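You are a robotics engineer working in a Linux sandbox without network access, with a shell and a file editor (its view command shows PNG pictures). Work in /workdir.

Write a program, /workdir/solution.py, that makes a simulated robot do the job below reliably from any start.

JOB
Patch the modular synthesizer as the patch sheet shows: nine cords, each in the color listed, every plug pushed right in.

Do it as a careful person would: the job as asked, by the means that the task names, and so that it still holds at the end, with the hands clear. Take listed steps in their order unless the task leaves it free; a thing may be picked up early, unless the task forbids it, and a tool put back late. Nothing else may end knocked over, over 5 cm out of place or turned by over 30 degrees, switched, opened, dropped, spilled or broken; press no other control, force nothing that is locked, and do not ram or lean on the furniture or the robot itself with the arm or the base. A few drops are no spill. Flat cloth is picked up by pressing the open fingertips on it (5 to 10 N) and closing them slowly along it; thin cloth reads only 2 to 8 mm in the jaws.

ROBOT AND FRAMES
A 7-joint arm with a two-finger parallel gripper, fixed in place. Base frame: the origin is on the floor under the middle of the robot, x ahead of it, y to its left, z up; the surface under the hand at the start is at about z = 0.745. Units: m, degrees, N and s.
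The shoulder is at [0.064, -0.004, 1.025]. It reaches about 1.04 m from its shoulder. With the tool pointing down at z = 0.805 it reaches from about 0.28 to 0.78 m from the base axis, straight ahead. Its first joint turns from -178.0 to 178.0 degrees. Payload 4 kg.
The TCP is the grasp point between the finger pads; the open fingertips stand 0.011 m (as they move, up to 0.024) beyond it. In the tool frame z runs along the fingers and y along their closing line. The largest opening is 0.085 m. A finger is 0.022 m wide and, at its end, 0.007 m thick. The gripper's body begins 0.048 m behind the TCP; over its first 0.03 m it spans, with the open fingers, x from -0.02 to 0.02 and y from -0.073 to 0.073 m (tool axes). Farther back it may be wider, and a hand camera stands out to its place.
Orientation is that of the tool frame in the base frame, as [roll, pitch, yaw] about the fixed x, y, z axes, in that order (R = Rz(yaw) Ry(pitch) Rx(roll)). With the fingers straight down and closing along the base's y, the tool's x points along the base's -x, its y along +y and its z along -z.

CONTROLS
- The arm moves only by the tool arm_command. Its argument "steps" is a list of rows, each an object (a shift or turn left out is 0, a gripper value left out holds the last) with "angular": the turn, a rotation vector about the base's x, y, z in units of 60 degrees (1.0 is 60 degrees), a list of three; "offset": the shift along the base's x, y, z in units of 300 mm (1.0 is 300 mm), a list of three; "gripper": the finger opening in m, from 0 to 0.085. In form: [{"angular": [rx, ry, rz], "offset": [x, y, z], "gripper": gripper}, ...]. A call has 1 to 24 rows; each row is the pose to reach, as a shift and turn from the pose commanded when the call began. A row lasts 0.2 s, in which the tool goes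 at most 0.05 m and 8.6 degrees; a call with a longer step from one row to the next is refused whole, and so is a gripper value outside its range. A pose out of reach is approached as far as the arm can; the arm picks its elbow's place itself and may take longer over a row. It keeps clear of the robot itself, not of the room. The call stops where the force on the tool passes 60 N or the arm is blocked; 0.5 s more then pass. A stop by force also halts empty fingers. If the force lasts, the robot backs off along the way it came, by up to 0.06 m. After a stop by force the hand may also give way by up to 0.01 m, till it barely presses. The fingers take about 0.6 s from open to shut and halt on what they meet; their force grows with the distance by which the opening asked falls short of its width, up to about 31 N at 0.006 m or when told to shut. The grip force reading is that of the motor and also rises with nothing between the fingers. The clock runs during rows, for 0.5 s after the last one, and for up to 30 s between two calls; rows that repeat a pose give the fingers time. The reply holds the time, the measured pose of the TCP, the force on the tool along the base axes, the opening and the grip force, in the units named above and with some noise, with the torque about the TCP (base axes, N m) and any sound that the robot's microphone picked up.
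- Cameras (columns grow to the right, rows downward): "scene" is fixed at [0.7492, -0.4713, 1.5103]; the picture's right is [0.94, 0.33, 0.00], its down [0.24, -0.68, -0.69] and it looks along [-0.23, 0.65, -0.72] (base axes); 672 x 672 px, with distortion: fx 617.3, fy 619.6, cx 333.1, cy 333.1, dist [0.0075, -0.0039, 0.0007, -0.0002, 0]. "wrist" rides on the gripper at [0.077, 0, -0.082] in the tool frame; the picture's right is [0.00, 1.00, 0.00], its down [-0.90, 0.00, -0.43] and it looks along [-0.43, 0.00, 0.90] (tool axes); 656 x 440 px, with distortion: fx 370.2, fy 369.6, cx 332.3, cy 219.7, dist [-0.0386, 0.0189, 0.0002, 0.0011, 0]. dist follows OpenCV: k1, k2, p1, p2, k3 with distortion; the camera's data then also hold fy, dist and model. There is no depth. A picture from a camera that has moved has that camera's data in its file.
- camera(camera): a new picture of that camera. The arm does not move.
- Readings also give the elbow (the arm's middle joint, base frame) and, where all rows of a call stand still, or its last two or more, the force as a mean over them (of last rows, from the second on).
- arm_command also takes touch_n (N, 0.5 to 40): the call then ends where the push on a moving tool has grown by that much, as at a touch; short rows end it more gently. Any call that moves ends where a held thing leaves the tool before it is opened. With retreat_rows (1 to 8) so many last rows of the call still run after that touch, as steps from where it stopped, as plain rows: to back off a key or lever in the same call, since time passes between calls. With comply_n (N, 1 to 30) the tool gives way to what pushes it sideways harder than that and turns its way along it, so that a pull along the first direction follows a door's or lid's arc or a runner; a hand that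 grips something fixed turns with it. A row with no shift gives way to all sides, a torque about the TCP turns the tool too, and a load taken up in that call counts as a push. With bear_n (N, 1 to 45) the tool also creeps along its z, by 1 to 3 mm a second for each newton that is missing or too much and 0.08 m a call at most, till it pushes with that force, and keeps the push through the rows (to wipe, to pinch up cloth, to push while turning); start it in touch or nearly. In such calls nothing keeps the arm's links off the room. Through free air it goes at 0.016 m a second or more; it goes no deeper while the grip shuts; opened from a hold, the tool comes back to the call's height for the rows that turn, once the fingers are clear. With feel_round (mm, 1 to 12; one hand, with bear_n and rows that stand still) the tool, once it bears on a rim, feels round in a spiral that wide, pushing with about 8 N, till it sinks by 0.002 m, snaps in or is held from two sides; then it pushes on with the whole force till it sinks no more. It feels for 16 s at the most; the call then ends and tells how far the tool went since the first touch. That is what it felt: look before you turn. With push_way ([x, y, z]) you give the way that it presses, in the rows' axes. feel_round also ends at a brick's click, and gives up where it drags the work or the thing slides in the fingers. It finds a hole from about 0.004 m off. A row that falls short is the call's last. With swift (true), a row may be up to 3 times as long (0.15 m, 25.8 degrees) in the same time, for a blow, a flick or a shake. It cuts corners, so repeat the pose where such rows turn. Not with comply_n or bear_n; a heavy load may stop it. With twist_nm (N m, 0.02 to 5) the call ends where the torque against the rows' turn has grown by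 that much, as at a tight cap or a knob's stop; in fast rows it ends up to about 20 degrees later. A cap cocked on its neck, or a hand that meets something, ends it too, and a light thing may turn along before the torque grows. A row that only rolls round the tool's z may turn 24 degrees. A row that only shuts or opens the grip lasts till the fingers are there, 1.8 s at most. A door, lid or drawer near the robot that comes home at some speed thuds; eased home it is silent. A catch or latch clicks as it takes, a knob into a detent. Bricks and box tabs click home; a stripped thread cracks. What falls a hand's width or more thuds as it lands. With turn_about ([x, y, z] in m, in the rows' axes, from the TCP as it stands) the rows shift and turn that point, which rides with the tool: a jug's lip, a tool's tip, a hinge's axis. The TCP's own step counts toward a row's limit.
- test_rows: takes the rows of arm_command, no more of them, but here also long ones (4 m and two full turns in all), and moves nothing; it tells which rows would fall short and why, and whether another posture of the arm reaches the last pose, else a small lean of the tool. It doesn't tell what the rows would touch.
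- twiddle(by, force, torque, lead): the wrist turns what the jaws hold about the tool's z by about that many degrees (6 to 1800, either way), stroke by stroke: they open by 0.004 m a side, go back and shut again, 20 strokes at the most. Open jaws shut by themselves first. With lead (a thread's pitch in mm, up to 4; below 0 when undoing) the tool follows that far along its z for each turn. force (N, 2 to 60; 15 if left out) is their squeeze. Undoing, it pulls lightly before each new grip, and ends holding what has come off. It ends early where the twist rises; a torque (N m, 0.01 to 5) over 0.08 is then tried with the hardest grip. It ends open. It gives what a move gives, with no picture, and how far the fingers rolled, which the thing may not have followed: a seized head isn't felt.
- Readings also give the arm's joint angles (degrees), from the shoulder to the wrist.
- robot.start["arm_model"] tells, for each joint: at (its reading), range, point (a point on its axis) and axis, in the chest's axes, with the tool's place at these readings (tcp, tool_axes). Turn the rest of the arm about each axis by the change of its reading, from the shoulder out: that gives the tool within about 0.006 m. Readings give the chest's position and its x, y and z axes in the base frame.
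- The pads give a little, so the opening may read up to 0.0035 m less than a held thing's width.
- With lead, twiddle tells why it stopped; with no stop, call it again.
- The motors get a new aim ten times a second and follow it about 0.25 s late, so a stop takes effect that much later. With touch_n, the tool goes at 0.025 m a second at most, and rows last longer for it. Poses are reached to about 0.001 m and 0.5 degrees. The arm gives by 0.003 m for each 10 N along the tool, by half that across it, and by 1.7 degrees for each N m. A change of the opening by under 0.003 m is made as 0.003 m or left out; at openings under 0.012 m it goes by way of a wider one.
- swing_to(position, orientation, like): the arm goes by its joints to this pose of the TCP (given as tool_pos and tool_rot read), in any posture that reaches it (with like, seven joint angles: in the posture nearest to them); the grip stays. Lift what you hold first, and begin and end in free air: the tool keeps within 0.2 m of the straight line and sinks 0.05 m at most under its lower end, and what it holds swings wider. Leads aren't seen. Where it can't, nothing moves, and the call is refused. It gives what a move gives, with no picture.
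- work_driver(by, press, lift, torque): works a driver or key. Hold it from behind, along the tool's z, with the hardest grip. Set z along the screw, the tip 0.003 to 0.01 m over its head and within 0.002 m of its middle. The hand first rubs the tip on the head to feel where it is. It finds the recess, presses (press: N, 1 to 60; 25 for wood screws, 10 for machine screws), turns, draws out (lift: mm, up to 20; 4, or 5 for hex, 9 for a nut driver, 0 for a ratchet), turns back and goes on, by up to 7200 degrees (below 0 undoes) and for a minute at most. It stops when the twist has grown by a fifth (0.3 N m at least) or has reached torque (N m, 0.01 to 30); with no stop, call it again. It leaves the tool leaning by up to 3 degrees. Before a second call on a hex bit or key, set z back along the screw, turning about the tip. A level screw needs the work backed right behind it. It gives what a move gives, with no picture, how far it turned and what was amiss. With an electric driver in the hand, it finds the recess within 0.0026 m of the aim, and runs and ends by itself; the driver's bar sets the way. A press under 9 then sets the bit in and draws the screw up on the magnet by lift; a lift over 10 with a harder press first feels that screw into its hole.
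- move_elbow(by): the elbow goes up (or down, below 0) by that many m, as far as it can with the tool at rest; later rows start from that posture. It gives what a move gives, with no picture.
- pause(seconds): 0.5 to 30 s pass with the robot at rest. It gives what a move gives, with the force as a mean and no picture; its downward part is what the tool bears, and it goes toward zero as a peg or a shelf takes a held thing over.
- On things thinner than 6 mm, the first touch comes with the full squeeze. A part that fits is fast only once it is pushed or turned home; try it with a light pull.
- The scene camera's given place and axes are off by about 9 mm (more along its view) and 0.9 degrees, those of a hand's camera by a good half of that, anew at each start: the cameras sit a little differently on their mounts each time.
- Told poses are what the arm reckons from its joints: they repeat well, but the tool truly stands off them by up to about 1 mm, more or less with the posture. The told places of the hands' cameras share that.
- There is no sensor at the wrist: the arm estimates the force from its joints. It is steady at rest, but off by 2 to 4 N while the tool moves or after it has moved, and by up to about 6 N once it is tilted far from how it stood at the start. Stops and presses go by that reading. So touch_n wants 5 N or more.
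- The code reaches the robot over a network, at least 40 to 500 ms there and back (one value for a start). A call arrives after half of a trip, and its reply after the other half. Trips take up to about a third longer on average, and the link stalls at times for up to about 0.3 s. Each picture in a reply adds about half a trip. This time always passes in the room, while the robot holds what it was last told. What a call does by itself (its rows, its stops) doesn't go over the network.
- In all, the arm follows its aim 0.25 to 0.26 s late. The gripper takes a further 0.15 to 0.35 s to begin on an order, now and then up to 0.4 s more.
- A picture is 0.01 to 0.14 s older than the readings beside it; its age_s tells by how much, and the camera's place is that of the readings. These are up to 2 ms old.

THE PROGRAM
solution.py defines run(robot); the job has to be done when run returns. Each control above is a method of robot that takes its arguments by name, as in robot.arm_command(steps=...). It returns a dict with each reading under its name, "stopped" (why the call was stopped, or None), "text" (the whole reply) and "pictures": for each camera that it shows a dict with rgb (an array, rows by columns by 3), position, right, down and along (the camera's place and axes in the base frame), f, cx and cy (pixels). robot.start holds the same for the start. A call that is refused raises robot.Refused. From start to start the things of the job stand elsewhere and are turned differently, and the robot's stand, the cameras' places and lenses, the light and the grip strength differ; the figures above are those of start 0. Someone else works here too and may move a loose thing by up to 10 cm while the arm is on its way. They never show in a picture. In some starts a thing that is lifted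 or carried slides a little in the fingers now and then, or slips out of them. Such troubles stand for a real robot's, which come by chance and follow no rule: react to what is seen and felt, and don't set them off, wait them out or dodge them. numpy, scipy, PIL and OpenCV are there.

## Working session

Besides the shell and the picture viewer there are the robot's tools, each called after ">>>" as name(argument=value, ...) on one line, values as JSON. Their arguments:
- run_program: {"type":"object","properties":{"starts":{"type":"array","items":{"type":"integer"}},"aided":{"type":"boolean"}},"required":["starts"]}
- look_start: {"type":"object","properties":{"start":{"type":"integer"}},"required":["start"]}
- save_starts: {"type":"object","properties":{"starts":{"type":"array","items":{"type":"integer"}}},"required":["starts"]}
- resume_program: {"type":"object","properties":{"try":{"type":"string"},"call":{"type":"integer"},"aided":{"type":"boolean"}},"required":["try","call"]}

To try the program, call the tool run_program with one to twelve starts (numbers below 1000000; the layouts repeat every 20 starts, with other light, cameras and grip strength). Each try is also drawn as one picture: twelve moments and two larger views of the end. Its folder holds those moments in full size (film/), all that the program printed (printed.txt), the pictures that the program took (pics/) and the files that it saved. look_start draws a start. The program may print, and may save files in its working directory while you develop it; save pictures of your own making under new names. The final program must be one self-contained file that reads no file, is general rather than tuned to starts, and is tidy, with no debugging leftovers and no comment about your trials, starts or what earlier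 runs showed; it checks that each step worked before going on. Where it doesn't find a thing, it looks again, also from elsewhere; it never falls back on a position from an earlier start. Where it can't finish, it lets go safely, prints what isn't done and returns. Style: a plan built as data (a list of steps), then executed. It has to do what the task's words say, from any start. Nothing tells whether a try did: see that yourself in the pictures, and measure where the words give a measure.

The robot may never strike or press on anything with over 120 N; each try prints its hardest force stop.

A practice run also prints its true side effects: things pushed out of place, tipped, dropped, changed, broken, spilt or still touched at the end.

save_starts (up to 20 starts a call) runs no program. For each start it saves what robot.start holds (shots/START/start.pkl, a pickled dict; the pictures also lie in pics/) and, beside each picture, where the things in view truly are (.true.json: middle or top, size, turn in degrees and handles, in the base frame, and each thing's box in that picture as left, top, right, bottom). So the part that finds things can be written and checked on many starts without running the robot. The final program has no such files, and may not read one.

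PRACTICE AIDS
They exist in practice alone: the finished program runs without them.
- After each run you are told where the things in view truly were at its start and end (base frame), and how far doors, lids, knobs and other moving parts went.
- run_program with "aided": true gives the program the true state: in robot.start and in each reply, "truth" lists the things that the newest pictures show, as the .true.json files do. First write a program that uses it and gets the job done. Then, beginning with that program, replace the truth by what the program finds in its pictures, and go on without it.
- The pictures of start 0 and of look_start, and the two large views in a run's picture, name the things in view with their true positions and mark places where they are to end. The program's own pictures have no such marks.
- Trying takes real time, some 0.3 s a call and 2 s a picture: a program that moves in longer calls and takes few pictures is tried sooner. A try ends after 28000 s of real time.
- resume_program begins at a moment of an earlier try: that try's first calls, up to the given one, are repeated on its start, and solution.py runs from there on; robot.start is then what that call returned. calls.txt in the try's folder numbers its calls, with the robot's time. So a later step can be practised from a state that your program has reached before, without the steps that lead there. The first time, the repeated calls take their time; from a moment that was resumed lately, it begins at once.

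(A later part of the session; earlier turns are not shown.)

View /workdir/v/g0.png

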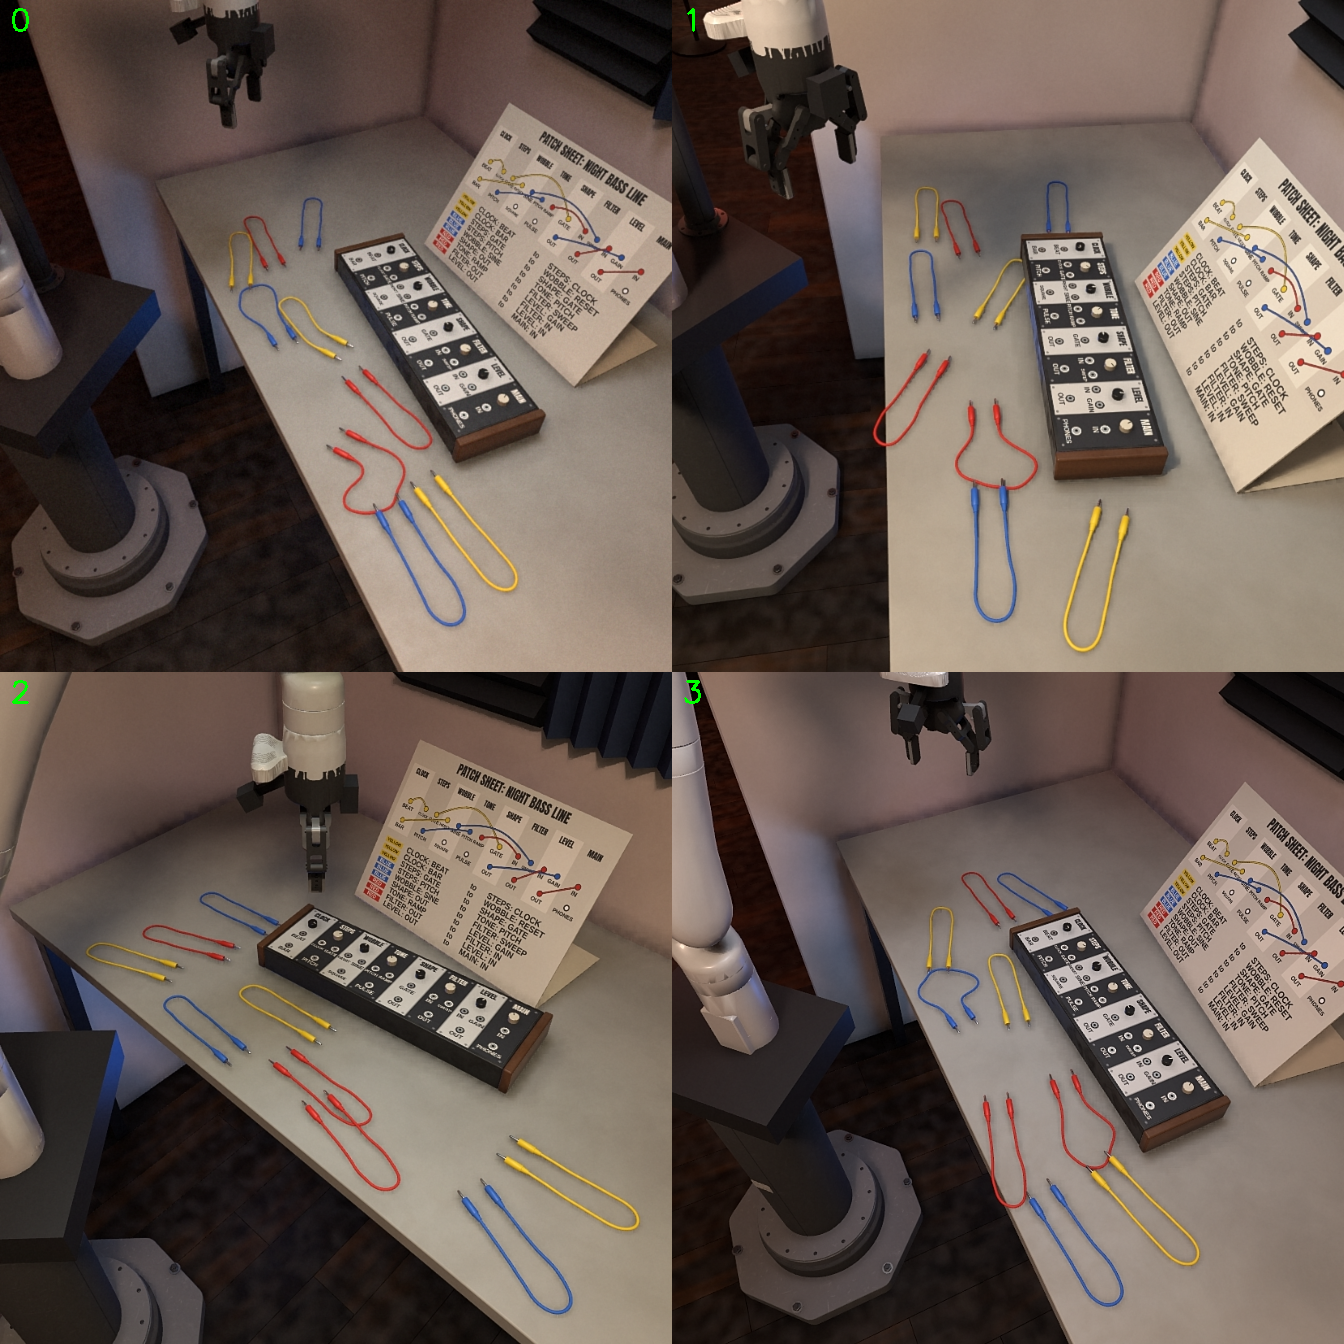

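View /workdir/v/g1.png

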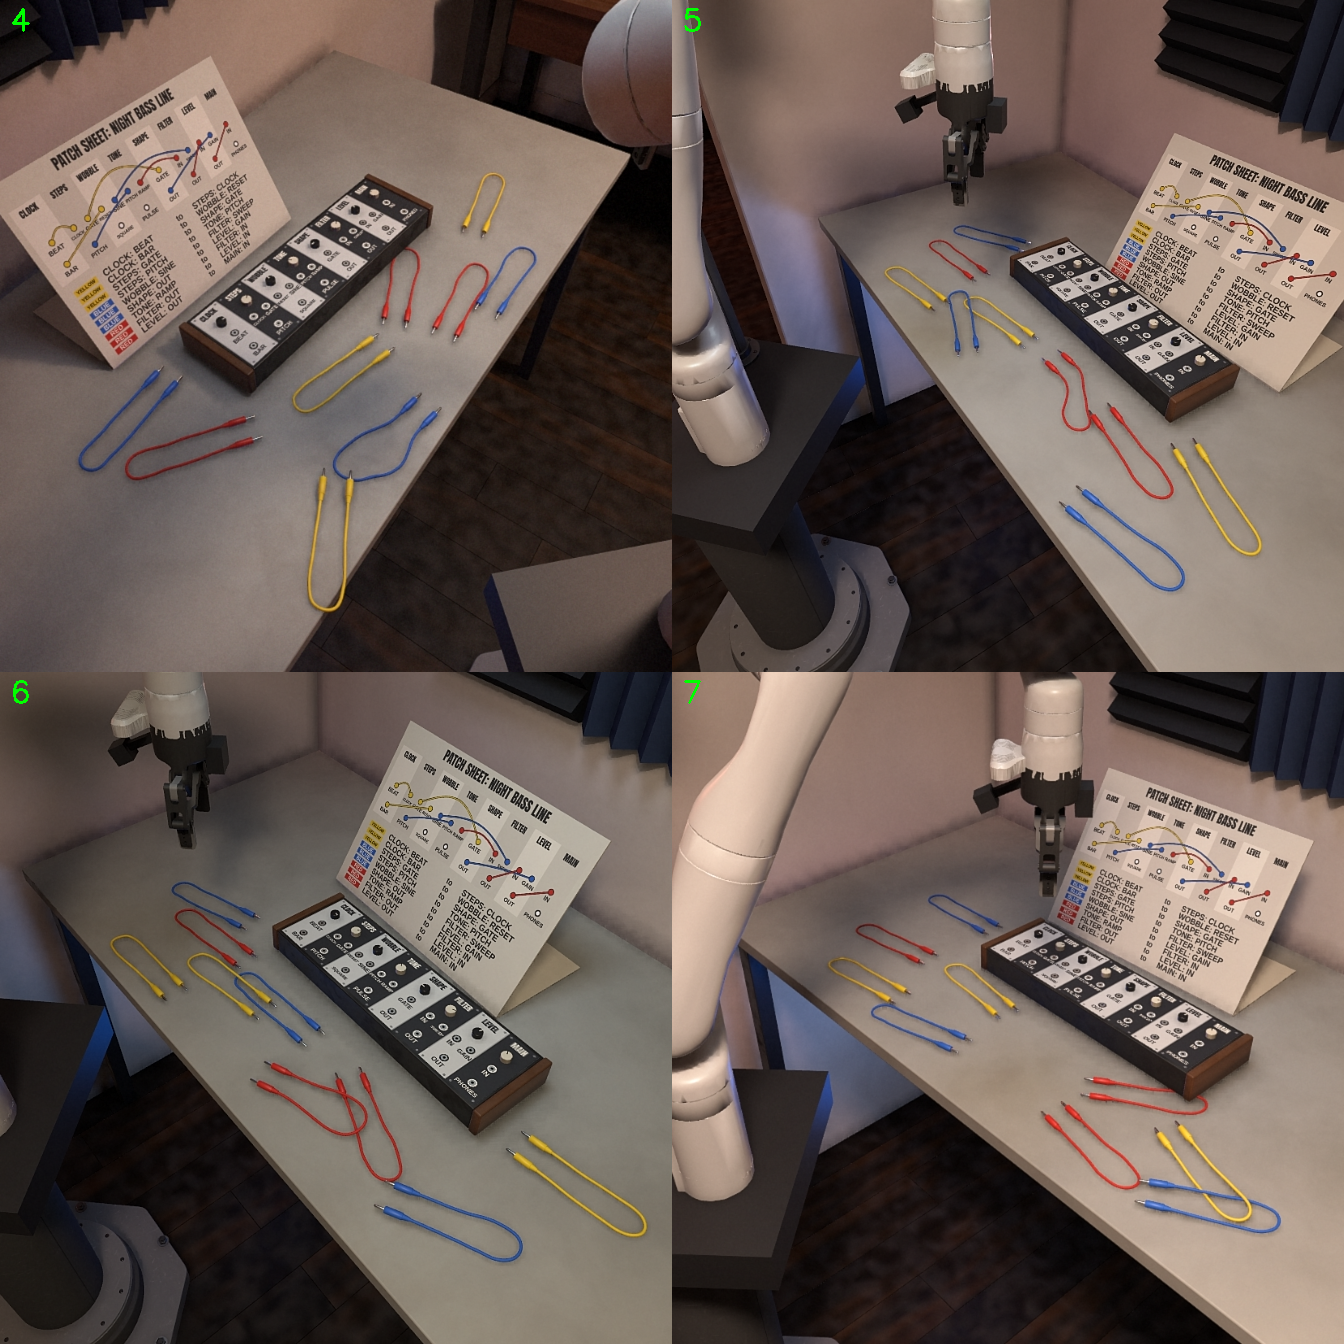

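View /workdir/v/g2.png

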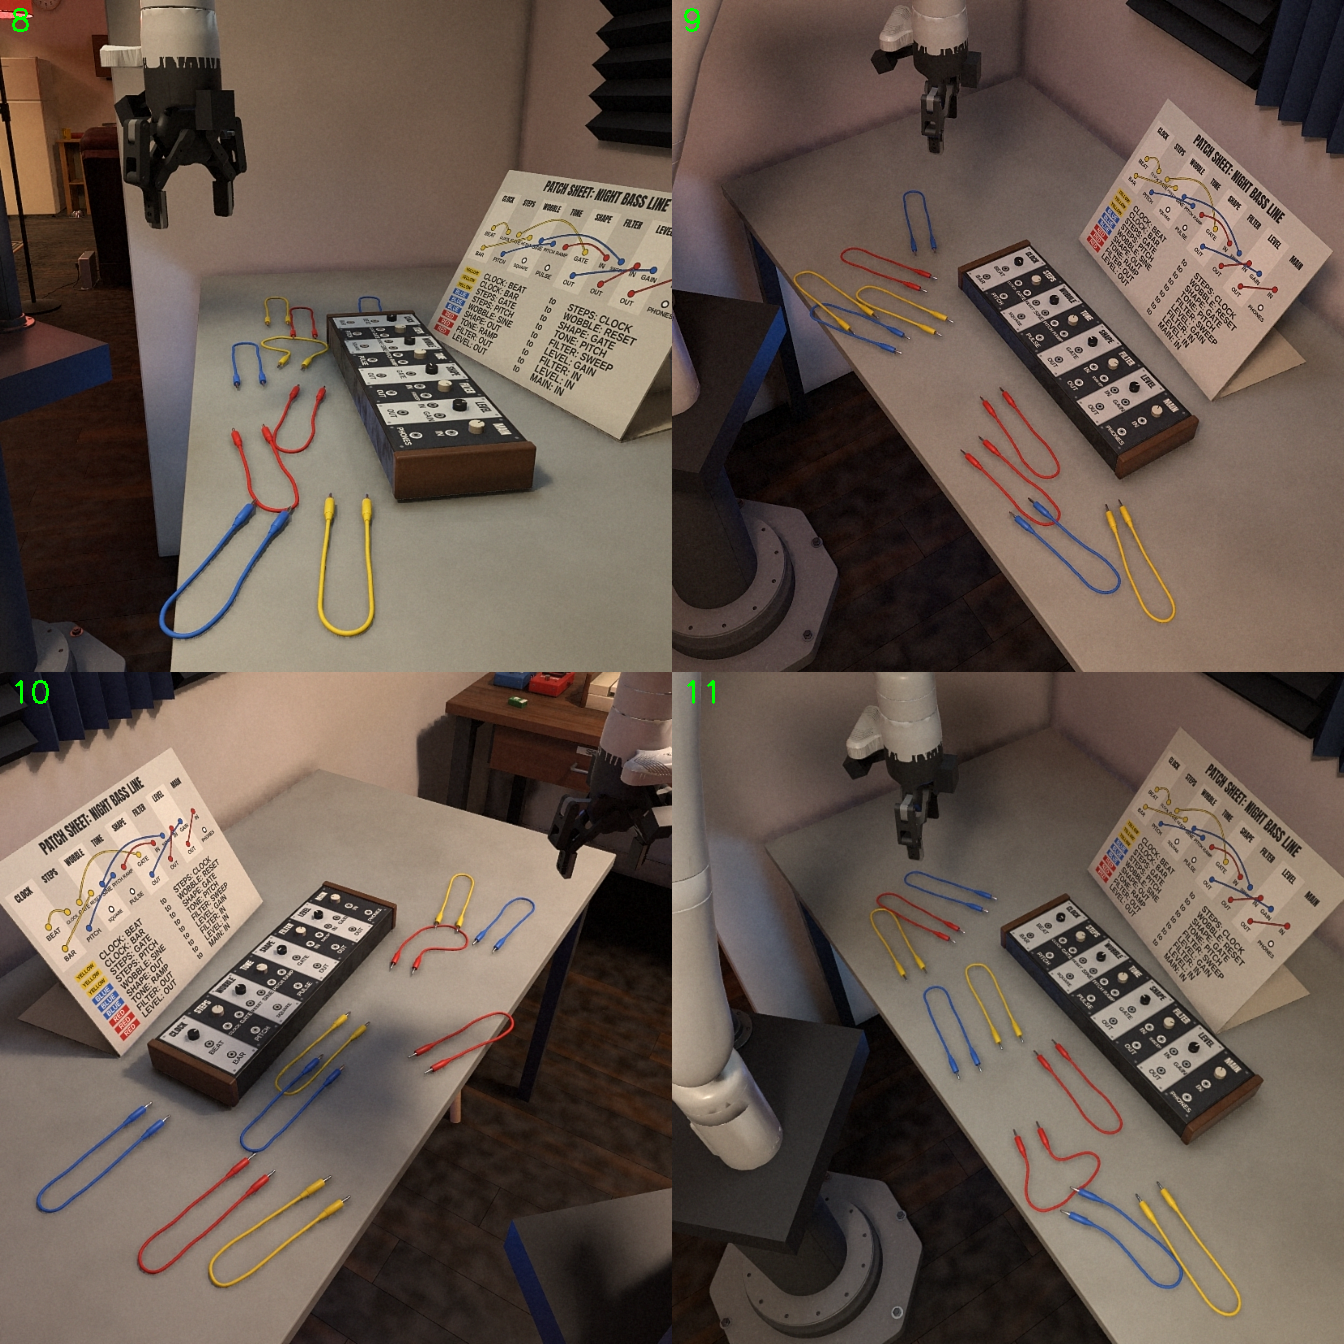

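View /workdir/v/g3.png

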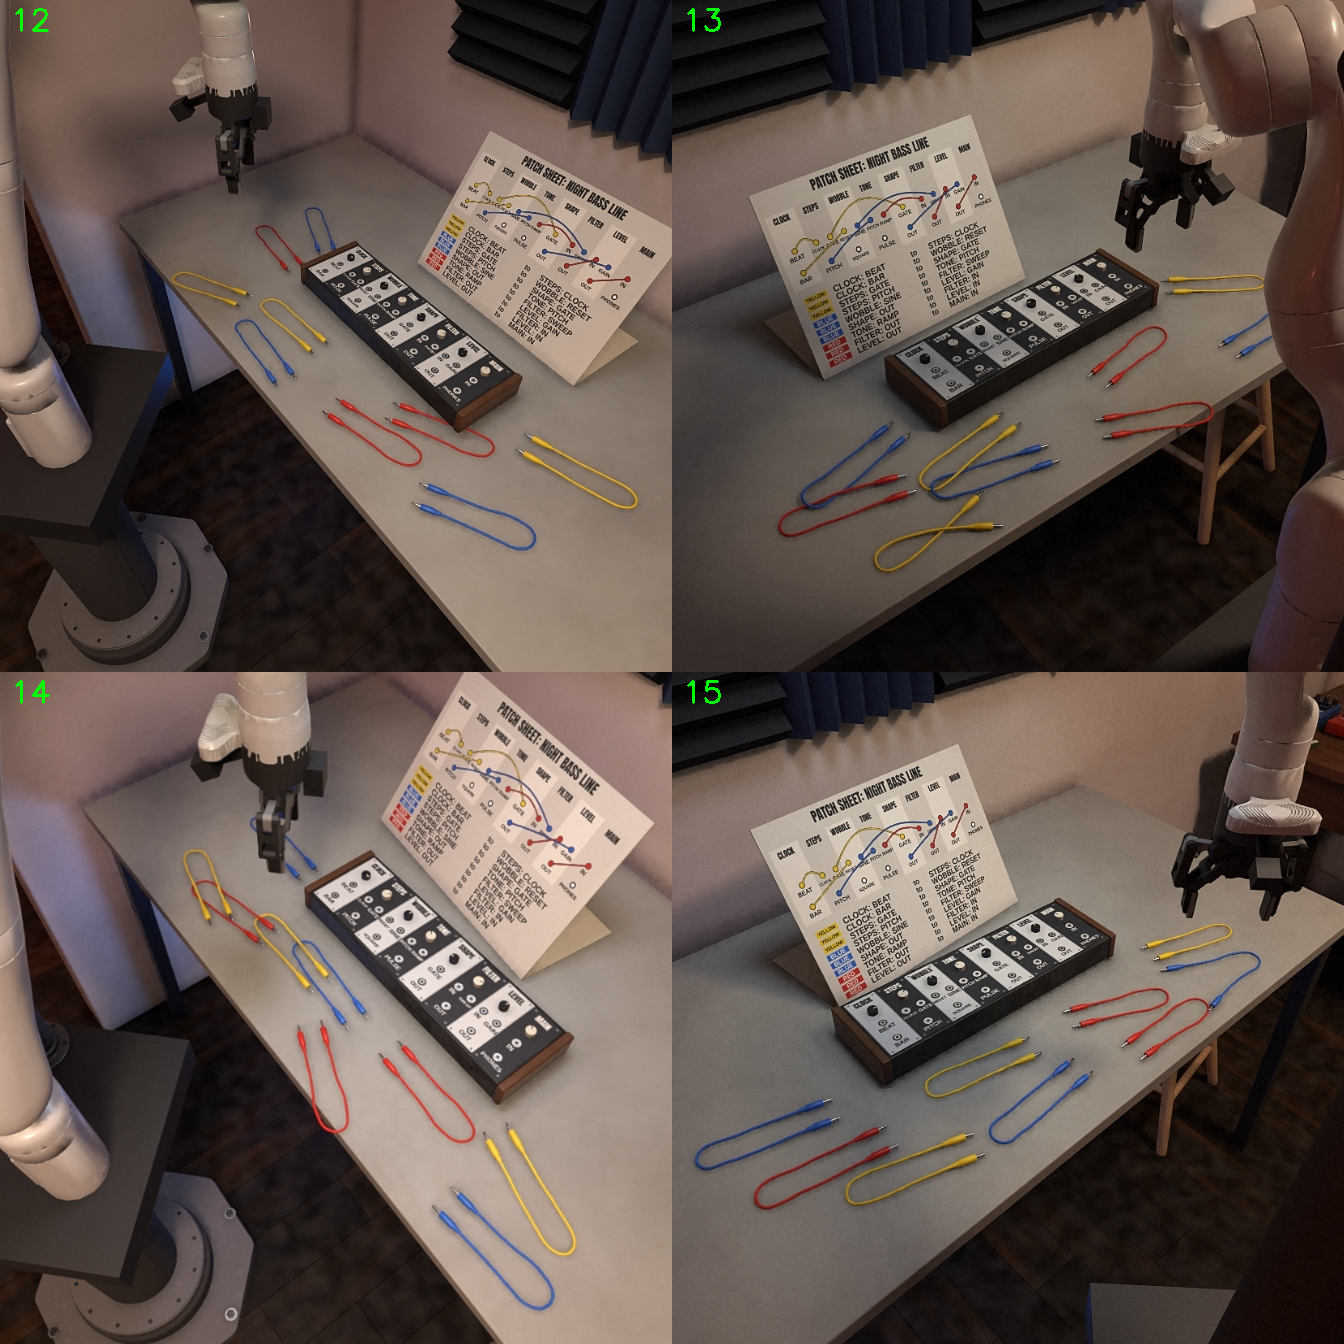

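View /workdir/v/g4.png

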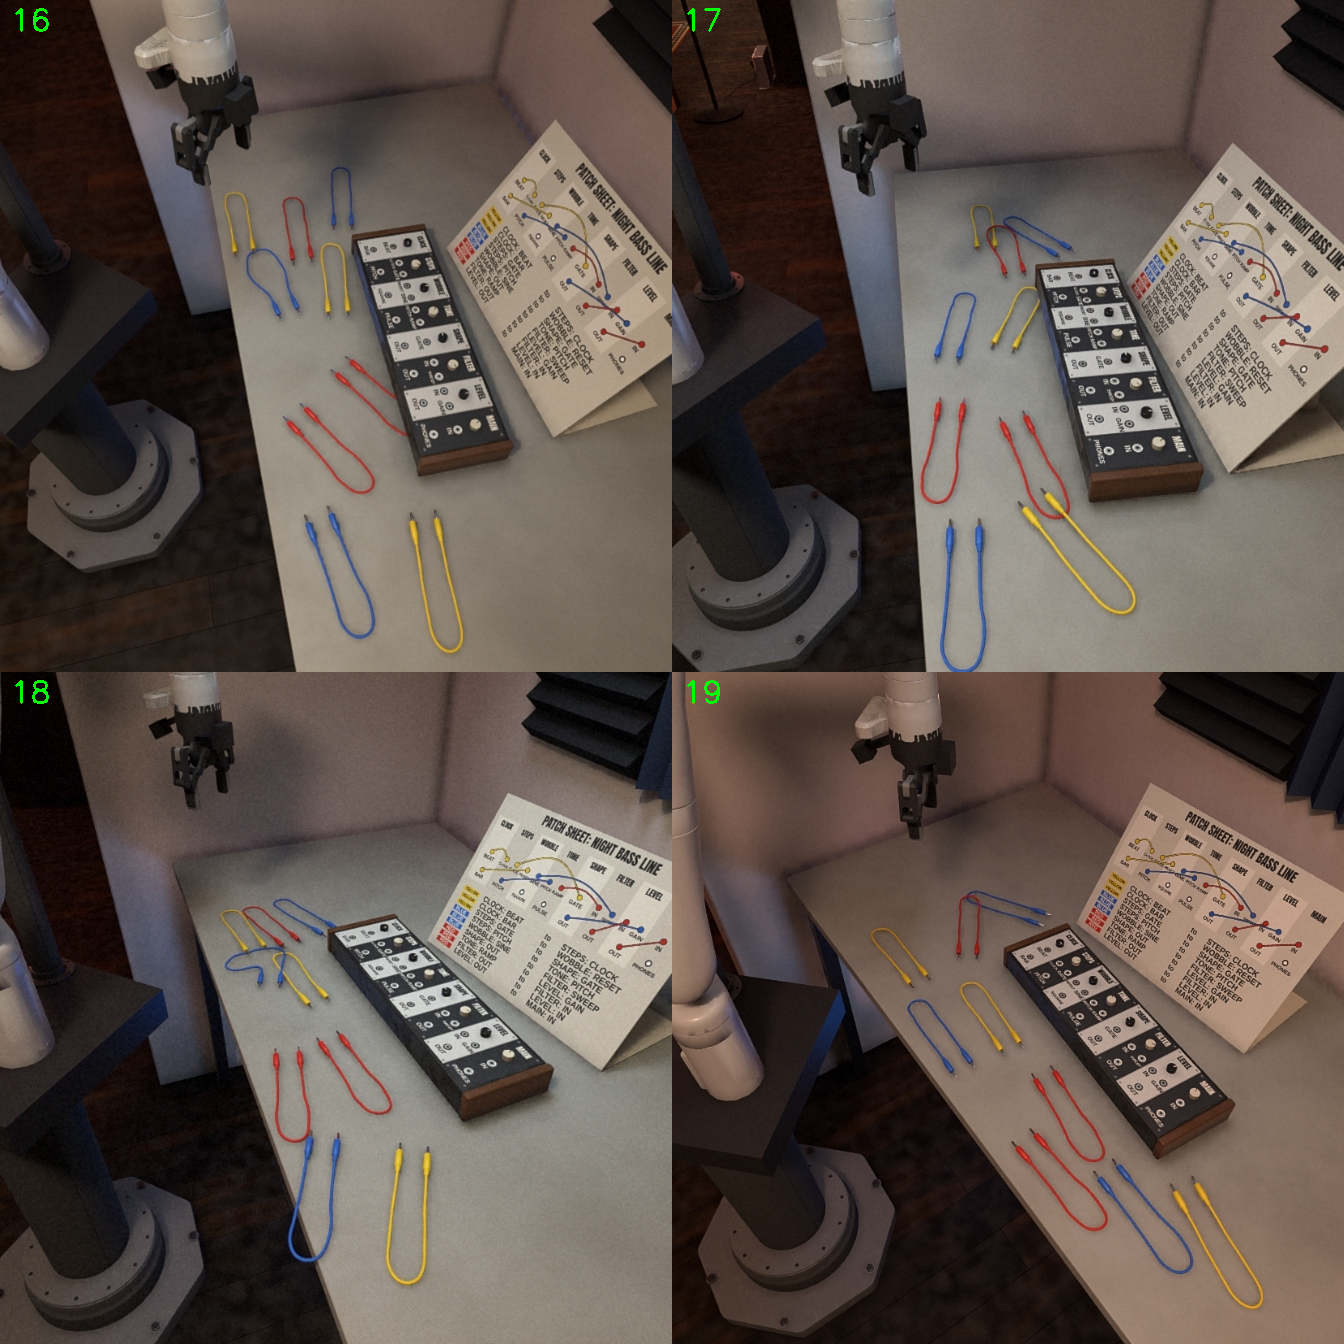

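```bash
cd /workdir; python3 -c "
import json,collections
names=collections.Counter()
for i in range(20):
    for c in ['scene','wrist']:
        t=json.load(open(f'shots/{i}/pics/000_{c}.true.json'))
        for th in t['things']: names[th['name']]+=1
print(names)
for i in [0,2]:
  for c in ['wrist']:
    t=json.load(open(f'shots/{i}/pics/000_{c}.true.json'))
    print(i,c,t.keys())
    for th in t['things']: print(th)
"
```

```text
Counter({'yellow synth plug': 240, 'blue synth plug': 160, 'yellow synth cord': 120, 'blue synth cord': 120})
0 wrist dict_keys(['time_s', 'things'])
{'name': 'yellow synth cord', 'centre': [0.27, 0.367, 0.747], 'corners': [[0.255, 0.425, 0.747], [0.23, 0.414, 0.747], [0.286, 0.294, 0.75], [0.317, 0.31, 0.749]], 'top_z': 0.75, 'box': [313, 10, 446, 107]}
{'name': 'yellow synth plug', 'centre': [0.295, 0.274, 0.75], 'size': [0.009, 0.009, 0.047], 'yaw': 25.0, 'tilt': 90, 'foot_top_z': [0.745, 0.754], 'box': [273, 71, 315, 94]}
{'name': 'yellow synth plug', 'centre': [0.326, 0.29, 0.75], 'size': [0.009, 0.009, 0.047], 'yaw': 112.0, 'tilt': 92, 'foot_top_z': [0.745, 0.755], 'box': [291, 102, 332, 124]}
{'name': 'yellow synth cord', 'centre': [0.453, 0.229, 0.748], 'corners': [[0.518, 0.207, 0.75], [0.415, 0.277, 0.747], [0.4, 0.255, 0.747], [0.508, 0.173, 0.75]], 'top_z': 0.75, 'box': [221, 176, 303, 265]}
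{'name': 'yellow synth plug', 'centre': [0.529, 0.167, 0.75], 'size': [0.009, 0.009, 0.047], 'yaw': 75.0, 'tilt': 90, 'foot_top_z': [0.745, 0.754], 'box': [216, 257, 226, 287]}
{'name': 'yellow synth plug', 'centre': [0.538, 0.202, 0.75], 'size': [0.009, 0.009, 0.047], 'yaw': -106.0, 'tilt': 90, 'foot_top_z': [0.745, 0.754], 'box': [243, 263, 253, 292]}
{'name': 'yellow synth cord', 'centre': [0.819, -0.081, 0.748], 'corners': [[0.875, -0.107, 0.747], [0.773, -0.022, 0.75], [0.75, -0.05, 0.75], [0.859, -0.129, 0.747]], 'top_z': 0.75}
{'name': 'yellow synth plug', 'centre': [0.734, -0.036, 0.75], 'size': [0.009, 0.009, 0.047], 'yaw': 52.0, 'tilt': 90, 'foot_top_z': [0.745, 0.754]}
{'name': 'yellow synth plug', 'centre': [0.756, -0.008, 0.75], 'size': [0.009, 0.009, 0.047], 'yaw': -132.0, 'tilt': 90, 'foot_top_z': [0.745, 0.754]}
{'name': 'blue synth cord', 'centre': [0.372, 0.238, 0.748], 'corners': [[0.36, 0.292, 0.747], [0.322, 0.264, 0.747], [0.411, 0.177, 0.75], [0.436, 0.203, 0.75]], 'top_z': 0.75, 'box': [216, 107, 315, 207]}
{'name': 'blue synth plug', 'centre': [0.427, 0.162, 0.75], 'size': [0.009, 0.009, 0.047], 'yaw': -133.0, 'tilt': 90, 'foot_top_z': [0.745, 0.754], 'box': [194, 186, 218, 214]}
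{'name': 'blue synth plug', 'centre': [0.451, 0.188, 0.75], 'size': [0.009, 0.009, 0.047], 'yaw': 45.0, 'tilt': 90, 'foot_top_z': [0.745, 0.754], 'box': [218, 205, 243, 232]}
{'name': 'blue synth cord', 'centre': [0.771, -0.142, 0.747], 'corners': [[0.822, -0.174, 0.747], [0.733, -0.078, 0.75], [0.707, -0.104, 0.749], [0.803, -0.192, 0.747]], 'top_z': 0.75, 'box': [28, 369, 83, 417]}
{'name': 'blue synth plug', 'centre': [0.692, -0.088, 0.75], 'size': [0.009, 0.009, 0.047], 'yaw': 132.0, 'tilt': 92, 'foot_top_z': [0.745, 0.756], 'box': [61, 353, 78, 371]}
{'name': 'blue synth plug', 'centre': [0.718, -0.063, 0.75], 'size': [0.009, 0.009, 0.047], 'yaw': 120.0, 'tilt': 91, 'foot_top_z': [0.745, 0.755], 'box': [82, 368, 92, 382]}
{'name': 'blue synth cord', 'centre': [0.361, 0.526, 0.748], 'corners': [[0.353, 0.59, 0.747], [0.329, 0.583, 0.747], [0.367, 0.451, 0.75], [0.401, 0.462, 0.75]], 'top_z': 0.75, 'box': [456, 112, 585, 181]}
2 wrist dict_keys(['time_s', 'things'])
{'name': 'yellow synth cord', 'centre': [0.14, 0.385, 0.748], 'corners': [[0.213, 0.37, 0.75], [0.094, 0.422, 0.747], [0.08, 0.398, 0.747], [0.198, 0.337, 0.75]], 'top_z': 0.75}
{'name': 'yellow synth plug', 'centre': [0.217, 0.328, 0.75], 'size': [0.009, 0.009, 0.047], 'yaw': 66.0, 'tilt': 90, 'foot_top_z': [0.745, 0.754]}
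{'name': 'yellow synth plug', 'centre': [0.233, 0.36, 0.75], 'size': [0.009, 0.009, 0.047], 'yaw': 65.0, 'tilt': 90, 'foot_top_z': [0.745, 0.754]}
{'name': 'yellow synth cord', 'centre': [0.408, 0.259, 0.748], 'corners': [[0.475, 0.225, 0.75], [0.373, 0.306, 0.747], [0.353, 0.287, 0.747], [0.451, 0.198, 0.75]], 'top_z': 0.75, 'box': [271, -8, 402, 127]}
{'name': 'yellow synth plug', 'centre': [0.468, 0.184, 0.75], 'size': [0.009, 0.009, 0.047], 'yaw': 51.0, 'tilt': 90, 'foot_top_z': [0.745, 0.754], 'box': [241, 97, 276, 138]}
{'name': 'yellow synth plug', 'centre': [0.491, 0.211, 0.75], 'size': [0.009, 0.009, 0.047], 'yaw': 50.0, 'tilt': 90, 'foot_top_z': [0.745, 0.754], 'box': [272, 124, 306, 163]}
{'name': 'yellow synth cord', 'centre': [0.817, -0.095, 0.748], 'corners': [[0.873, -0.122, 0.747], [0.772, -0.034, 0.75], [0.749, -0.061, 0.75], [0.856, -0.143, 0.747]], 'top_z': 0.75, 'box': [41, 347, 80, 408]}
{'name': 'yellow synth plug', 'centre': [0.733, -0.048, 0.75], 'size': [0.009, 0.009, 0.047], 'yaw': 50.0, 'tilt': 90, 'foot_top_z': [0.745, 0.754], 'box': [77, 323, 96, 348]}
{'name': 'yellow synth plug', 'centre': [0.756, -0.02, 0.75], 'size': [0.009, 0.009, 0.047], 'yaw': -136.0, 'tilt': 90, 'foot_top_z': [0.745, 0.754]}
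{'name': 'blue synth cord', 'centre': [0.285, 0.229, 0.748], 'corners': [[0.251, 0.285, 0.747], [0.232, 0.268, 0.747], [0.321, 0.163, 0.75], [0.347, 0.187, 0.75]], 'top_z': 0.75}
{'name': 'blue synth plug', 'centre': [0.335, 0.147, 0.75], 'size': [0.009, 0.009, 0.047], 'yaw': -139.0, 'tilt': 90, 'foot_top_z': [0.745, 0.754]}
{'name': 'blue synth plug', 'centre': [0.362, 0.171, 0.75], 'size': [0.009, 0.009, 0.047], 'yaw': 42.0, 'tilt': 90, 'foot_top_z': [0.745, 0.754], 'box': [214, -8, 236, 9]}
{'name': 'blue synth cord', 'centre': [0.724, -0.182, 0.748], 'corners': [[0.707, -0.109, 0.75], [0.675, -0.126, 0.75], [0.739, -0.24, 0.747], [0.762, -0.228, 0.747]], 'top_z': 0.75, 'box': [-2, 297, 28, 335]}
{'name': 'blue synth plug', 'centre': [0.665, -0.107, 0.75], 'size': [0.009, 0.009, 0.047], 'yaw': 29.0, 'tilt': 90, 'foot_top_z': [0.745, 0.754], 'box': [4, 282, 36, 299]}
{'name': 'blue synth plug', 'centre': [0.697, -0.09, 0.75], 'size': [0.009, 0.009, 0.047], 'yaw': 27.0, 'tilt': 90, 'foot_top_z': [0.745, 0.754], 'box': [27, 304, 59, 321]}
{'name': 'blue synth cord', 'centre': [0.319, 0.52, 0.748], 'corners': [[0.387, 0.488, 0.75], [0.278, 0.57, 0.747], [0.262, 0.551, 0.747], [0.364, 0.46, 0.75]], 'top_z': 0.75, 'box': [590, -7, 650, 27]}
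```

>>> look_start(start=2)

```text
time: 0.0
tool_pos: [0.4818, 0.2511, 1.0194]
tool_rot: [-180.0, 0.0, 180.0]
wrist_force: [0.0, 0.0, 0.0]
ft_torque: [0.0, 0.0, 0.0]
finger_gap: 0.0851
gripper_force: 0.0
joint angles: [14.9, 28.6, -26.0, 76.7, 12.4, 77.5, 139.2]
elbow: [0.254, 0.0451, 1.396]
chest position: [-0.0002, -0.0, 1.0248]
chest axes: [[1.0, 0.0004, 0.0], [-0.0004, 1.0, 0.0], [0.0, 0.0, 1.0]]
pictures: runs/002_start2/pics/000_scene.png, runs/002_start2/pics/000_wrist.png
```

```bash
cd /workdir; cat > v/loc.py <<'E'
import pickle,cv2,numpy as np,sys
s=pickle.load(open('shots/2/start.pkl','rb'))
def hit(p,u,v,z):
    K=np.array([[p['f'],0,p['cx']],[0,p['fy'],p['cy']],[0,0,1]])
    x,y=cv2.undistortPoints(np.array([[[u,v]]],float),K,p['dist'])[0,0]
    d=p['right']*x+p['down']*y+p['along']
    return p['position']+d*(z-p['position'][2])/d[2]
p=s['pictures']['scene']
for z in (0.785,0.795):
  for u,v in [(265,278),(312,236),(545,340),(503,404)]:
    print(z,hit(p,u,v,z))
print(hit(p,355,227,.745),hit(p,538,336,.745),hit(p,600,288,.745))
cv2.imwrite('v/a.png',cv2.resize(s['pictures']['wrist']['rgb'][:,:,::-1],None,fx=2,fy=2,interpolation=cv2.INTER_CUBIC))
E
python3 v/loc.py
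```

```text
0.785 [0.37962128 0.33077447 0.785     ]
0.785 [0.45730108 0.44257352 0.785     ]
0.785 [0.80912533 0.17912207 0.785     ]
0.785 [0.72197852 0.05750595 0.785     ]
0.795 [0.38087531 0.31909044 0.795     ]
0.795 [0.45752405 0.42940556 0.795     ]
0.795 [0.80467849 0.16945095 0.795     ]
0.795 [0.71868839 0.04944907 0.795     ]
[0.5377157  0.52134768 0.745     ] [0.817829   0.22689181 0.745     ] [0.95032648 0.33949258 0.745     ]
```

View /workdir/v/a.png

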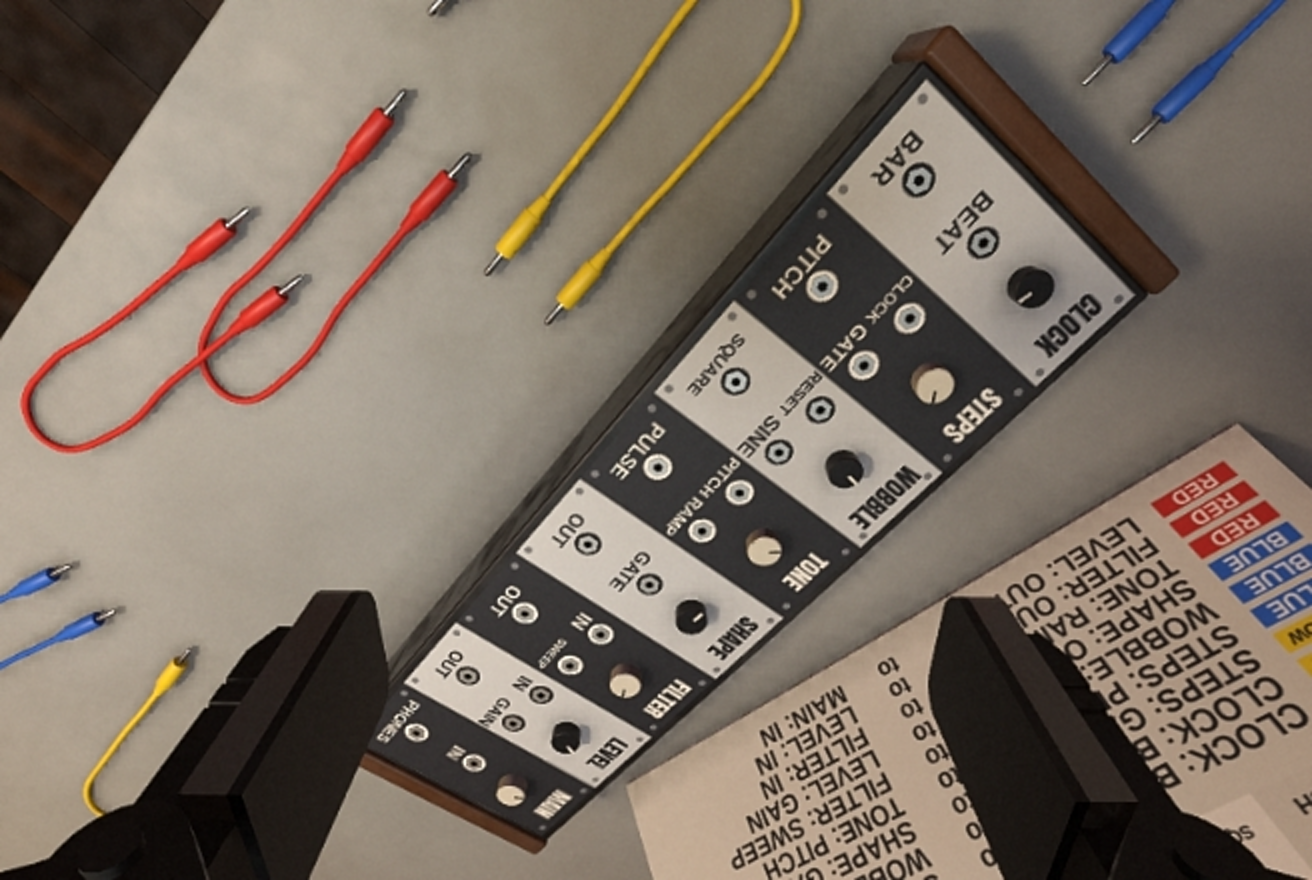

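```bash
cd /workdir; mkdir -p dev; cat > dev/lib0.py <<'E'
import numpy as np, cv2, pickle, time, os
from scipy.spatial.transform import Rotation as Rot
def R_of(r): return Rot.from_euler('xyz',r['tool_rot'],degrees=True).as_matrix()
def unit(v): v=np.asarray(v,float); return v/np.linalg.norm(v)
def frame(z,x):
    z=unit(z); x=unit(x-np.dot(x,z)*z); return np.column_stack([x,np.cross(z,x),z])
class A:
    def __init__(s,robot):
        s.robot=robot; s.r=robot.start; s.p=np.array(s.r['tool_pos']); s.R=R_of(s.r); s.n=0; s.log=[]
    def take(s,r):
        s.r=r; return r
    def move(s,p=None,R=None,grip=None,step=0.045,astep=8.0,hold=0,**kw):
        p=s.p if p is None else np.array(p,float); R=s.R if R is None else R
        while True:
            d=p-s.p; w=Rot.from_matrix(R@s.R.T).as_rotvec(degrees=True)
            n=max(1,int(np.ceil(max(np.linalg.norm(d)/step,np.linalg.norm(w)/astep))))
            m=min(n,24-hold)
            rows=[dict(offset=list(map(float,d*k/n/0.3)),angular=list(map(float,w*k/n/60))) for k in range(1,m+1)]
            rows+= [dict(rows[-1]) for _ in range(hold)]
            if grip is not None:
                for q in rows: q['gripper']=float(grip)
            t=time.time()
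            r=s.take(s.robot.arm_command(steps=rows,**kw))
            s.p=s.p+d*m/n; s.R=Rot.from_rotvec(w*m/n,degrees=True).as_matrix()@s.R
            print('move %.1fs t=%.1f'%(time.time()-t,r['time']),np.round(np.array(r['tool_pos'])-s.p,4),r['tool_pos'],r['tool_rot'],'F',r['wrist_force'],'gap',r['finger_gap'],r['stopped'],list(r.get('pictures',{})),flush=True)
            if r['stopped']:
                print(r['text']); s.p=np.array(r['tool_pos']); s.R=R_of(r); return r
            if m==n: return r
    def pic(s,cam='wrist',tag=''):
        t=time.time()
        r=s.robot.camera(camera=cam); s.n+=1
        print('pic',s.n,cam,tag,'%.1fs'%(time.time()-t),r.get('tool_pos'),flush=True)
        pickle.dump(dict(r=dict(r),last=dict(s.r)),open(f'p{s.n:03d}_{cam}.pkl','wb'))
        cv2.imwrite(f'p{s.n:03d}_{cam}.png',r['pictures'][cam]['rgb'][:,:,::-1])
        return r['pictures'][cam]
CAMP=np.array([0.077,0,-0.082]); CAMZ=unit([-0.43,0,0.9])
def look_pose(target,dist,az,el,roll=0):
    """camera looks at target, heading az (deg), elevation el below the horizontal; camera on the rear side"""
    a=np.radians(az); e=np.radians(el)
    al=np.array([np.cos(a)*np.cos(e),np.sin(a)*np.cos(e),-np.sin(e)])
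    right=np.array([-np.sin(a),np.cos(a),0.])
    right=Rot.from_rotvec(al*roll,degrees=True).apply(right)
    down=np.cross(al,right)
    C=np.column_stack([right,down,al])
    Ct=np.column_stack([[0,1,0],np.cross(CAMZ,[0,1,0]),CAMZ])
    R=C@Ct.T
    return np.array(target)-al*dist-R@CAMP,R
E
cat > dev/e1.py <<'E'
def run(robot):
    a=A(robot)
    print(os.getcwd(),dir(robot))
    c=np.array([0.592,0.25,0.787]); u=unit([0.347,-0.268,0]); v=np.cross([0,0,1],u)
    az=np.degrees(np.arctan2(v[1],v[0]))
    r=a.move(*look_pose(c,0.36,az,70)); print(r['text']); print(r.keys())
    a.pic()
    for k in (-0.14,-0.05,0.05,0.14):
        a.move(*look_pose(c+u*k-v*0.0,0.17,az,72)); a.pic()
    a.pic('scene')
    a.move(*look_pose(c+u*0.1,0.25,az+40,65)); a.pic()
    a.move(*look_pose(c-u*0.1,0.25,az-40,65)); a.pic()
    a.move(*look_pose(c+v*0.13+[0,0,0.08],0.35,az,35,0)); a.pic(); a.pic('scene')
    a.move(*look_pose([0.48,0.195,0.75],0.17,az,65)); a.pic()
    a.move(grip=0.0,hold=5); a.pic()
    a.move(grip=0.02,hold=5); a.pic()
    p,R=look_pose([0.48,0.195,0.75],0.17,az,65)
    a.move([0.47,-0.1,1.1],frame([0,0,-1],np.array([-1.,0,0]))); a.pic('scene')
    a.move([0.47,-0.1,1.1],frame([0,0,-1],np.array([0,1.,0]))); a.pic('scene')
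E
cat dev/lib0.py dev/e1.py > solution.py
```

```text
(no output)
```

>>> run_program(starts=[2])

```text
start 2: the program ran to its end; ended at 32 s after 28 calls; force stops 1, the hardest at 72 N; side effects: none; picture: runs/003_start2/film.png
truly, at the start (base frame, m): yellow synth cord middle [0.14, 0.385, 0.748]; yellow synth plug middle [0.217, 0.328, 0.75], turned 66.0 degrees; yellow synth plug middle [0.233, 0.36, 0.75], turned 65.0 degrees; yellow synth cord middle [0.408, 0.259, 0.748]; yellow synth plug middle [0.468, 0.184, 0.75], turned 51.0 degrees; yellow synth plug middle [0.491, 0.211, 0.75], turned 50.0 degrees; yellow synth cord middle [0.817, -0.095, 0.748]; yellow synth plug middle [0.733, -0.048, 0.75], turned 50.0 degrees; yellow synth plug middle [0.756, -0.02, 0.75], turned -136.0 degrees; blue synth cord middle [0.285, 0.229, 0.748]; blue synth plug middle [0.335, 0.147, 0.75], turned -139.0 degrees; blue synth plug middle [0.362, 0.171, 0.75], turned 42.0 degrees; blue synth cord middle [0.724, -0.182, 0.748]; blue synth plug middle [0.665, -0.107, 0.75], turned 29.0 degrees; blue synth plug middle [0.697, -0.09, 0.75], turned 27.0 degrees; blue synth cord middle [0.319, 0.52, 0.748]
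truly, at the end (base frame, m): yellow synth cord middle [0.14, 0.385, 0.748]; yellow synth plug middle [0.217, 0.328, 0.75], turned 66.0 degrees; yellow synth plug middle [0.233, 0.36, 0.75], turned 65.0 degrees; yellow synth cord middle [0.408, 0.259, 0.748]; yellow synth plug middle [0.468, 0.184, 0.75], turned 51.0 degrees; yellow synth plug middle [0.491, 0.211, 0.75], turned 50.0 degrees; yellow synth cord middle [0.817, -0.095, 0.748]; yellow synth plug middle [0.733, -0.048, 0.75], turned 50.0 degrees; yellow synth plug middle [0.756, -0.02, 0.75], turned -136.0 degrees; blue synth cord middle [0.285, 0.229, 0.748]; blue synth plug middle [0.335, 0.147, 0.75], turned -139.0 degrees; blue synth plug middle [0.362, 0.171, 0.75], turned 42.0 degrees; blue synth cord middle [0.724, -0.182, 0.748]; blue synth plug middle [0.665, -0.107, 0.75], turned 29.0 degrees; blue synth plug middle [0.697, -0.09, 0.75], turned 27.0 degrees; blue synth cord middle [0.319, 0.52, 0.748]
t  0.8s None
move 0.9s t=5.9 [-0.0003 -0.0004 -0.0003] [0.5601, 0.2905, 0.857] [179.8, -7.7, -127.7] F [1.2, 3.5, 0.5] gap 0.0851 None []
pic 3 wrist  1.2s None
move 1.3s t=8.1 [-0.021   0.016  -0.0008] [0.6185, 0.2458, 0.8565] [179.7, -7.5, -127.7] F [0.8, 2.4, -0.3] gap 0.0851 None []
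pic 4 wrist  0.8s None
move 0.6s t=9.2 [-0.0915  0.0698 -0.0006] [0.6193, 0.2445, 0.8567] [179.7, -7.5, -127.8] F [0.6, 2.8, -0.1] gap 0.0851 None []
pic 5 wrist  0.8s None
pic 6 scene  1.1s None
move 0.7s t=10.4 [-0.054   0.0854 -0.0732] [0.6183, 0.2449, 0.8577] [-179.9, -7.2, -127.8] F [-1.2, 1.9, -0.7] gap 0.0851 None []
pic 7 wrist  0.8s None
move 2.0s t=13.4 [-0.0538  0.0847 -0.073 ] [0.4303, 0.3895, 0.8579] [-179.6, -7.3, 152.1] F [0.5, 2.1, -0.7] gap 0.0851 None []
pic 8 wrist  0.7s None
move 1.5s t=15.7 [-0.0544  0.0845 -0.0727] [0.5074, 0.2955, 0.9615] [160.7, 15.9, -168.9] F [-1.6, 0.4, -1.0] gap 0.0851 None []
pic 9 wrist  1.2s None
pic 10 scene  0.9s None
move 1.8s t=18.1 [-0.0368  0.1002 -0.0222] [0.4459, 0.2987, 0.7992] [173.7, -2.6, -167.9] F [0.1, 1.2, 3.9] gap 0.0861 stopped in row 6: the force on the tool passed its limit at 72 N (the readings are from after the stop); the commanded pose is now the measured one []
time: 18.1
tool_pos: [0.4459, 0.2987, 0.7992]
tool_rot: [173.7, -2.6, -167.9]
wrist_force: [0.1, 1.2, 3.9]
ft_torque: [-0.01, -0.07, -0.14]
finger_gap: 0.0861
gripper_force: 1.1
joint angles: [-4.7, 81.0, -91.5, 95.2, 77.1, 85.0, 101.4]
elbow: [0.4719, -0.0459, 1.0971]
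joints allow a turn about the tool's z of: [360.0, -70.0]
chest position: [-0.0003, -0.0001, 1.0248]
chest axes: [[1.0, 0.0, 0.0001], [0.0, 1.0, 0.0001], [-0.0001, -0.0001, 1.0]]
stops so far: 1, the hardest at 72 N
stopped in row 6: the force on the tool passed its limit at 72 N (the readings are from after the stop); the commanded pose is now the measured one
pic 11 wrist  0.7s None
move 4.1s t=21.1 [-0.0015 -0.0021  0.02  ] [0.4444, 0.2966, 0.8192] [174.9, -2.2, -167.7] F [-9.6, -10.3, 41.3] gap 0.0 None []
pic 12 wrist  1.2s None
move 4.1s t=25.2 [-0.0014 -0.0012  0.0204] [0.4445, 0.2975, 0.8196] [175.3, -2.1, -167.7] F [-0.5, 1.8, 0.8] gap 0.0198 None []
pic 13 wrist  0.7s None
move 2.3s t=28.6 [ 0.     -0.0005 -0.0008] [0.47, -0.1005, 1.0992] [-179.0, -0.4, -179.7] F [1.0, 1.3, -1.0] gap 0.0198 None []
pic 14 scene  1.4s None
move 2.2s t=31.9 [-0.0002 -0.0005 -0.0007] [0.4698, -0.1005, 1.0993] [-179.1, -0.2, 89.9] F [0.8, 2.4, -0.9] gap 0.0198 None []
pic 15 scene  0.9s None
```

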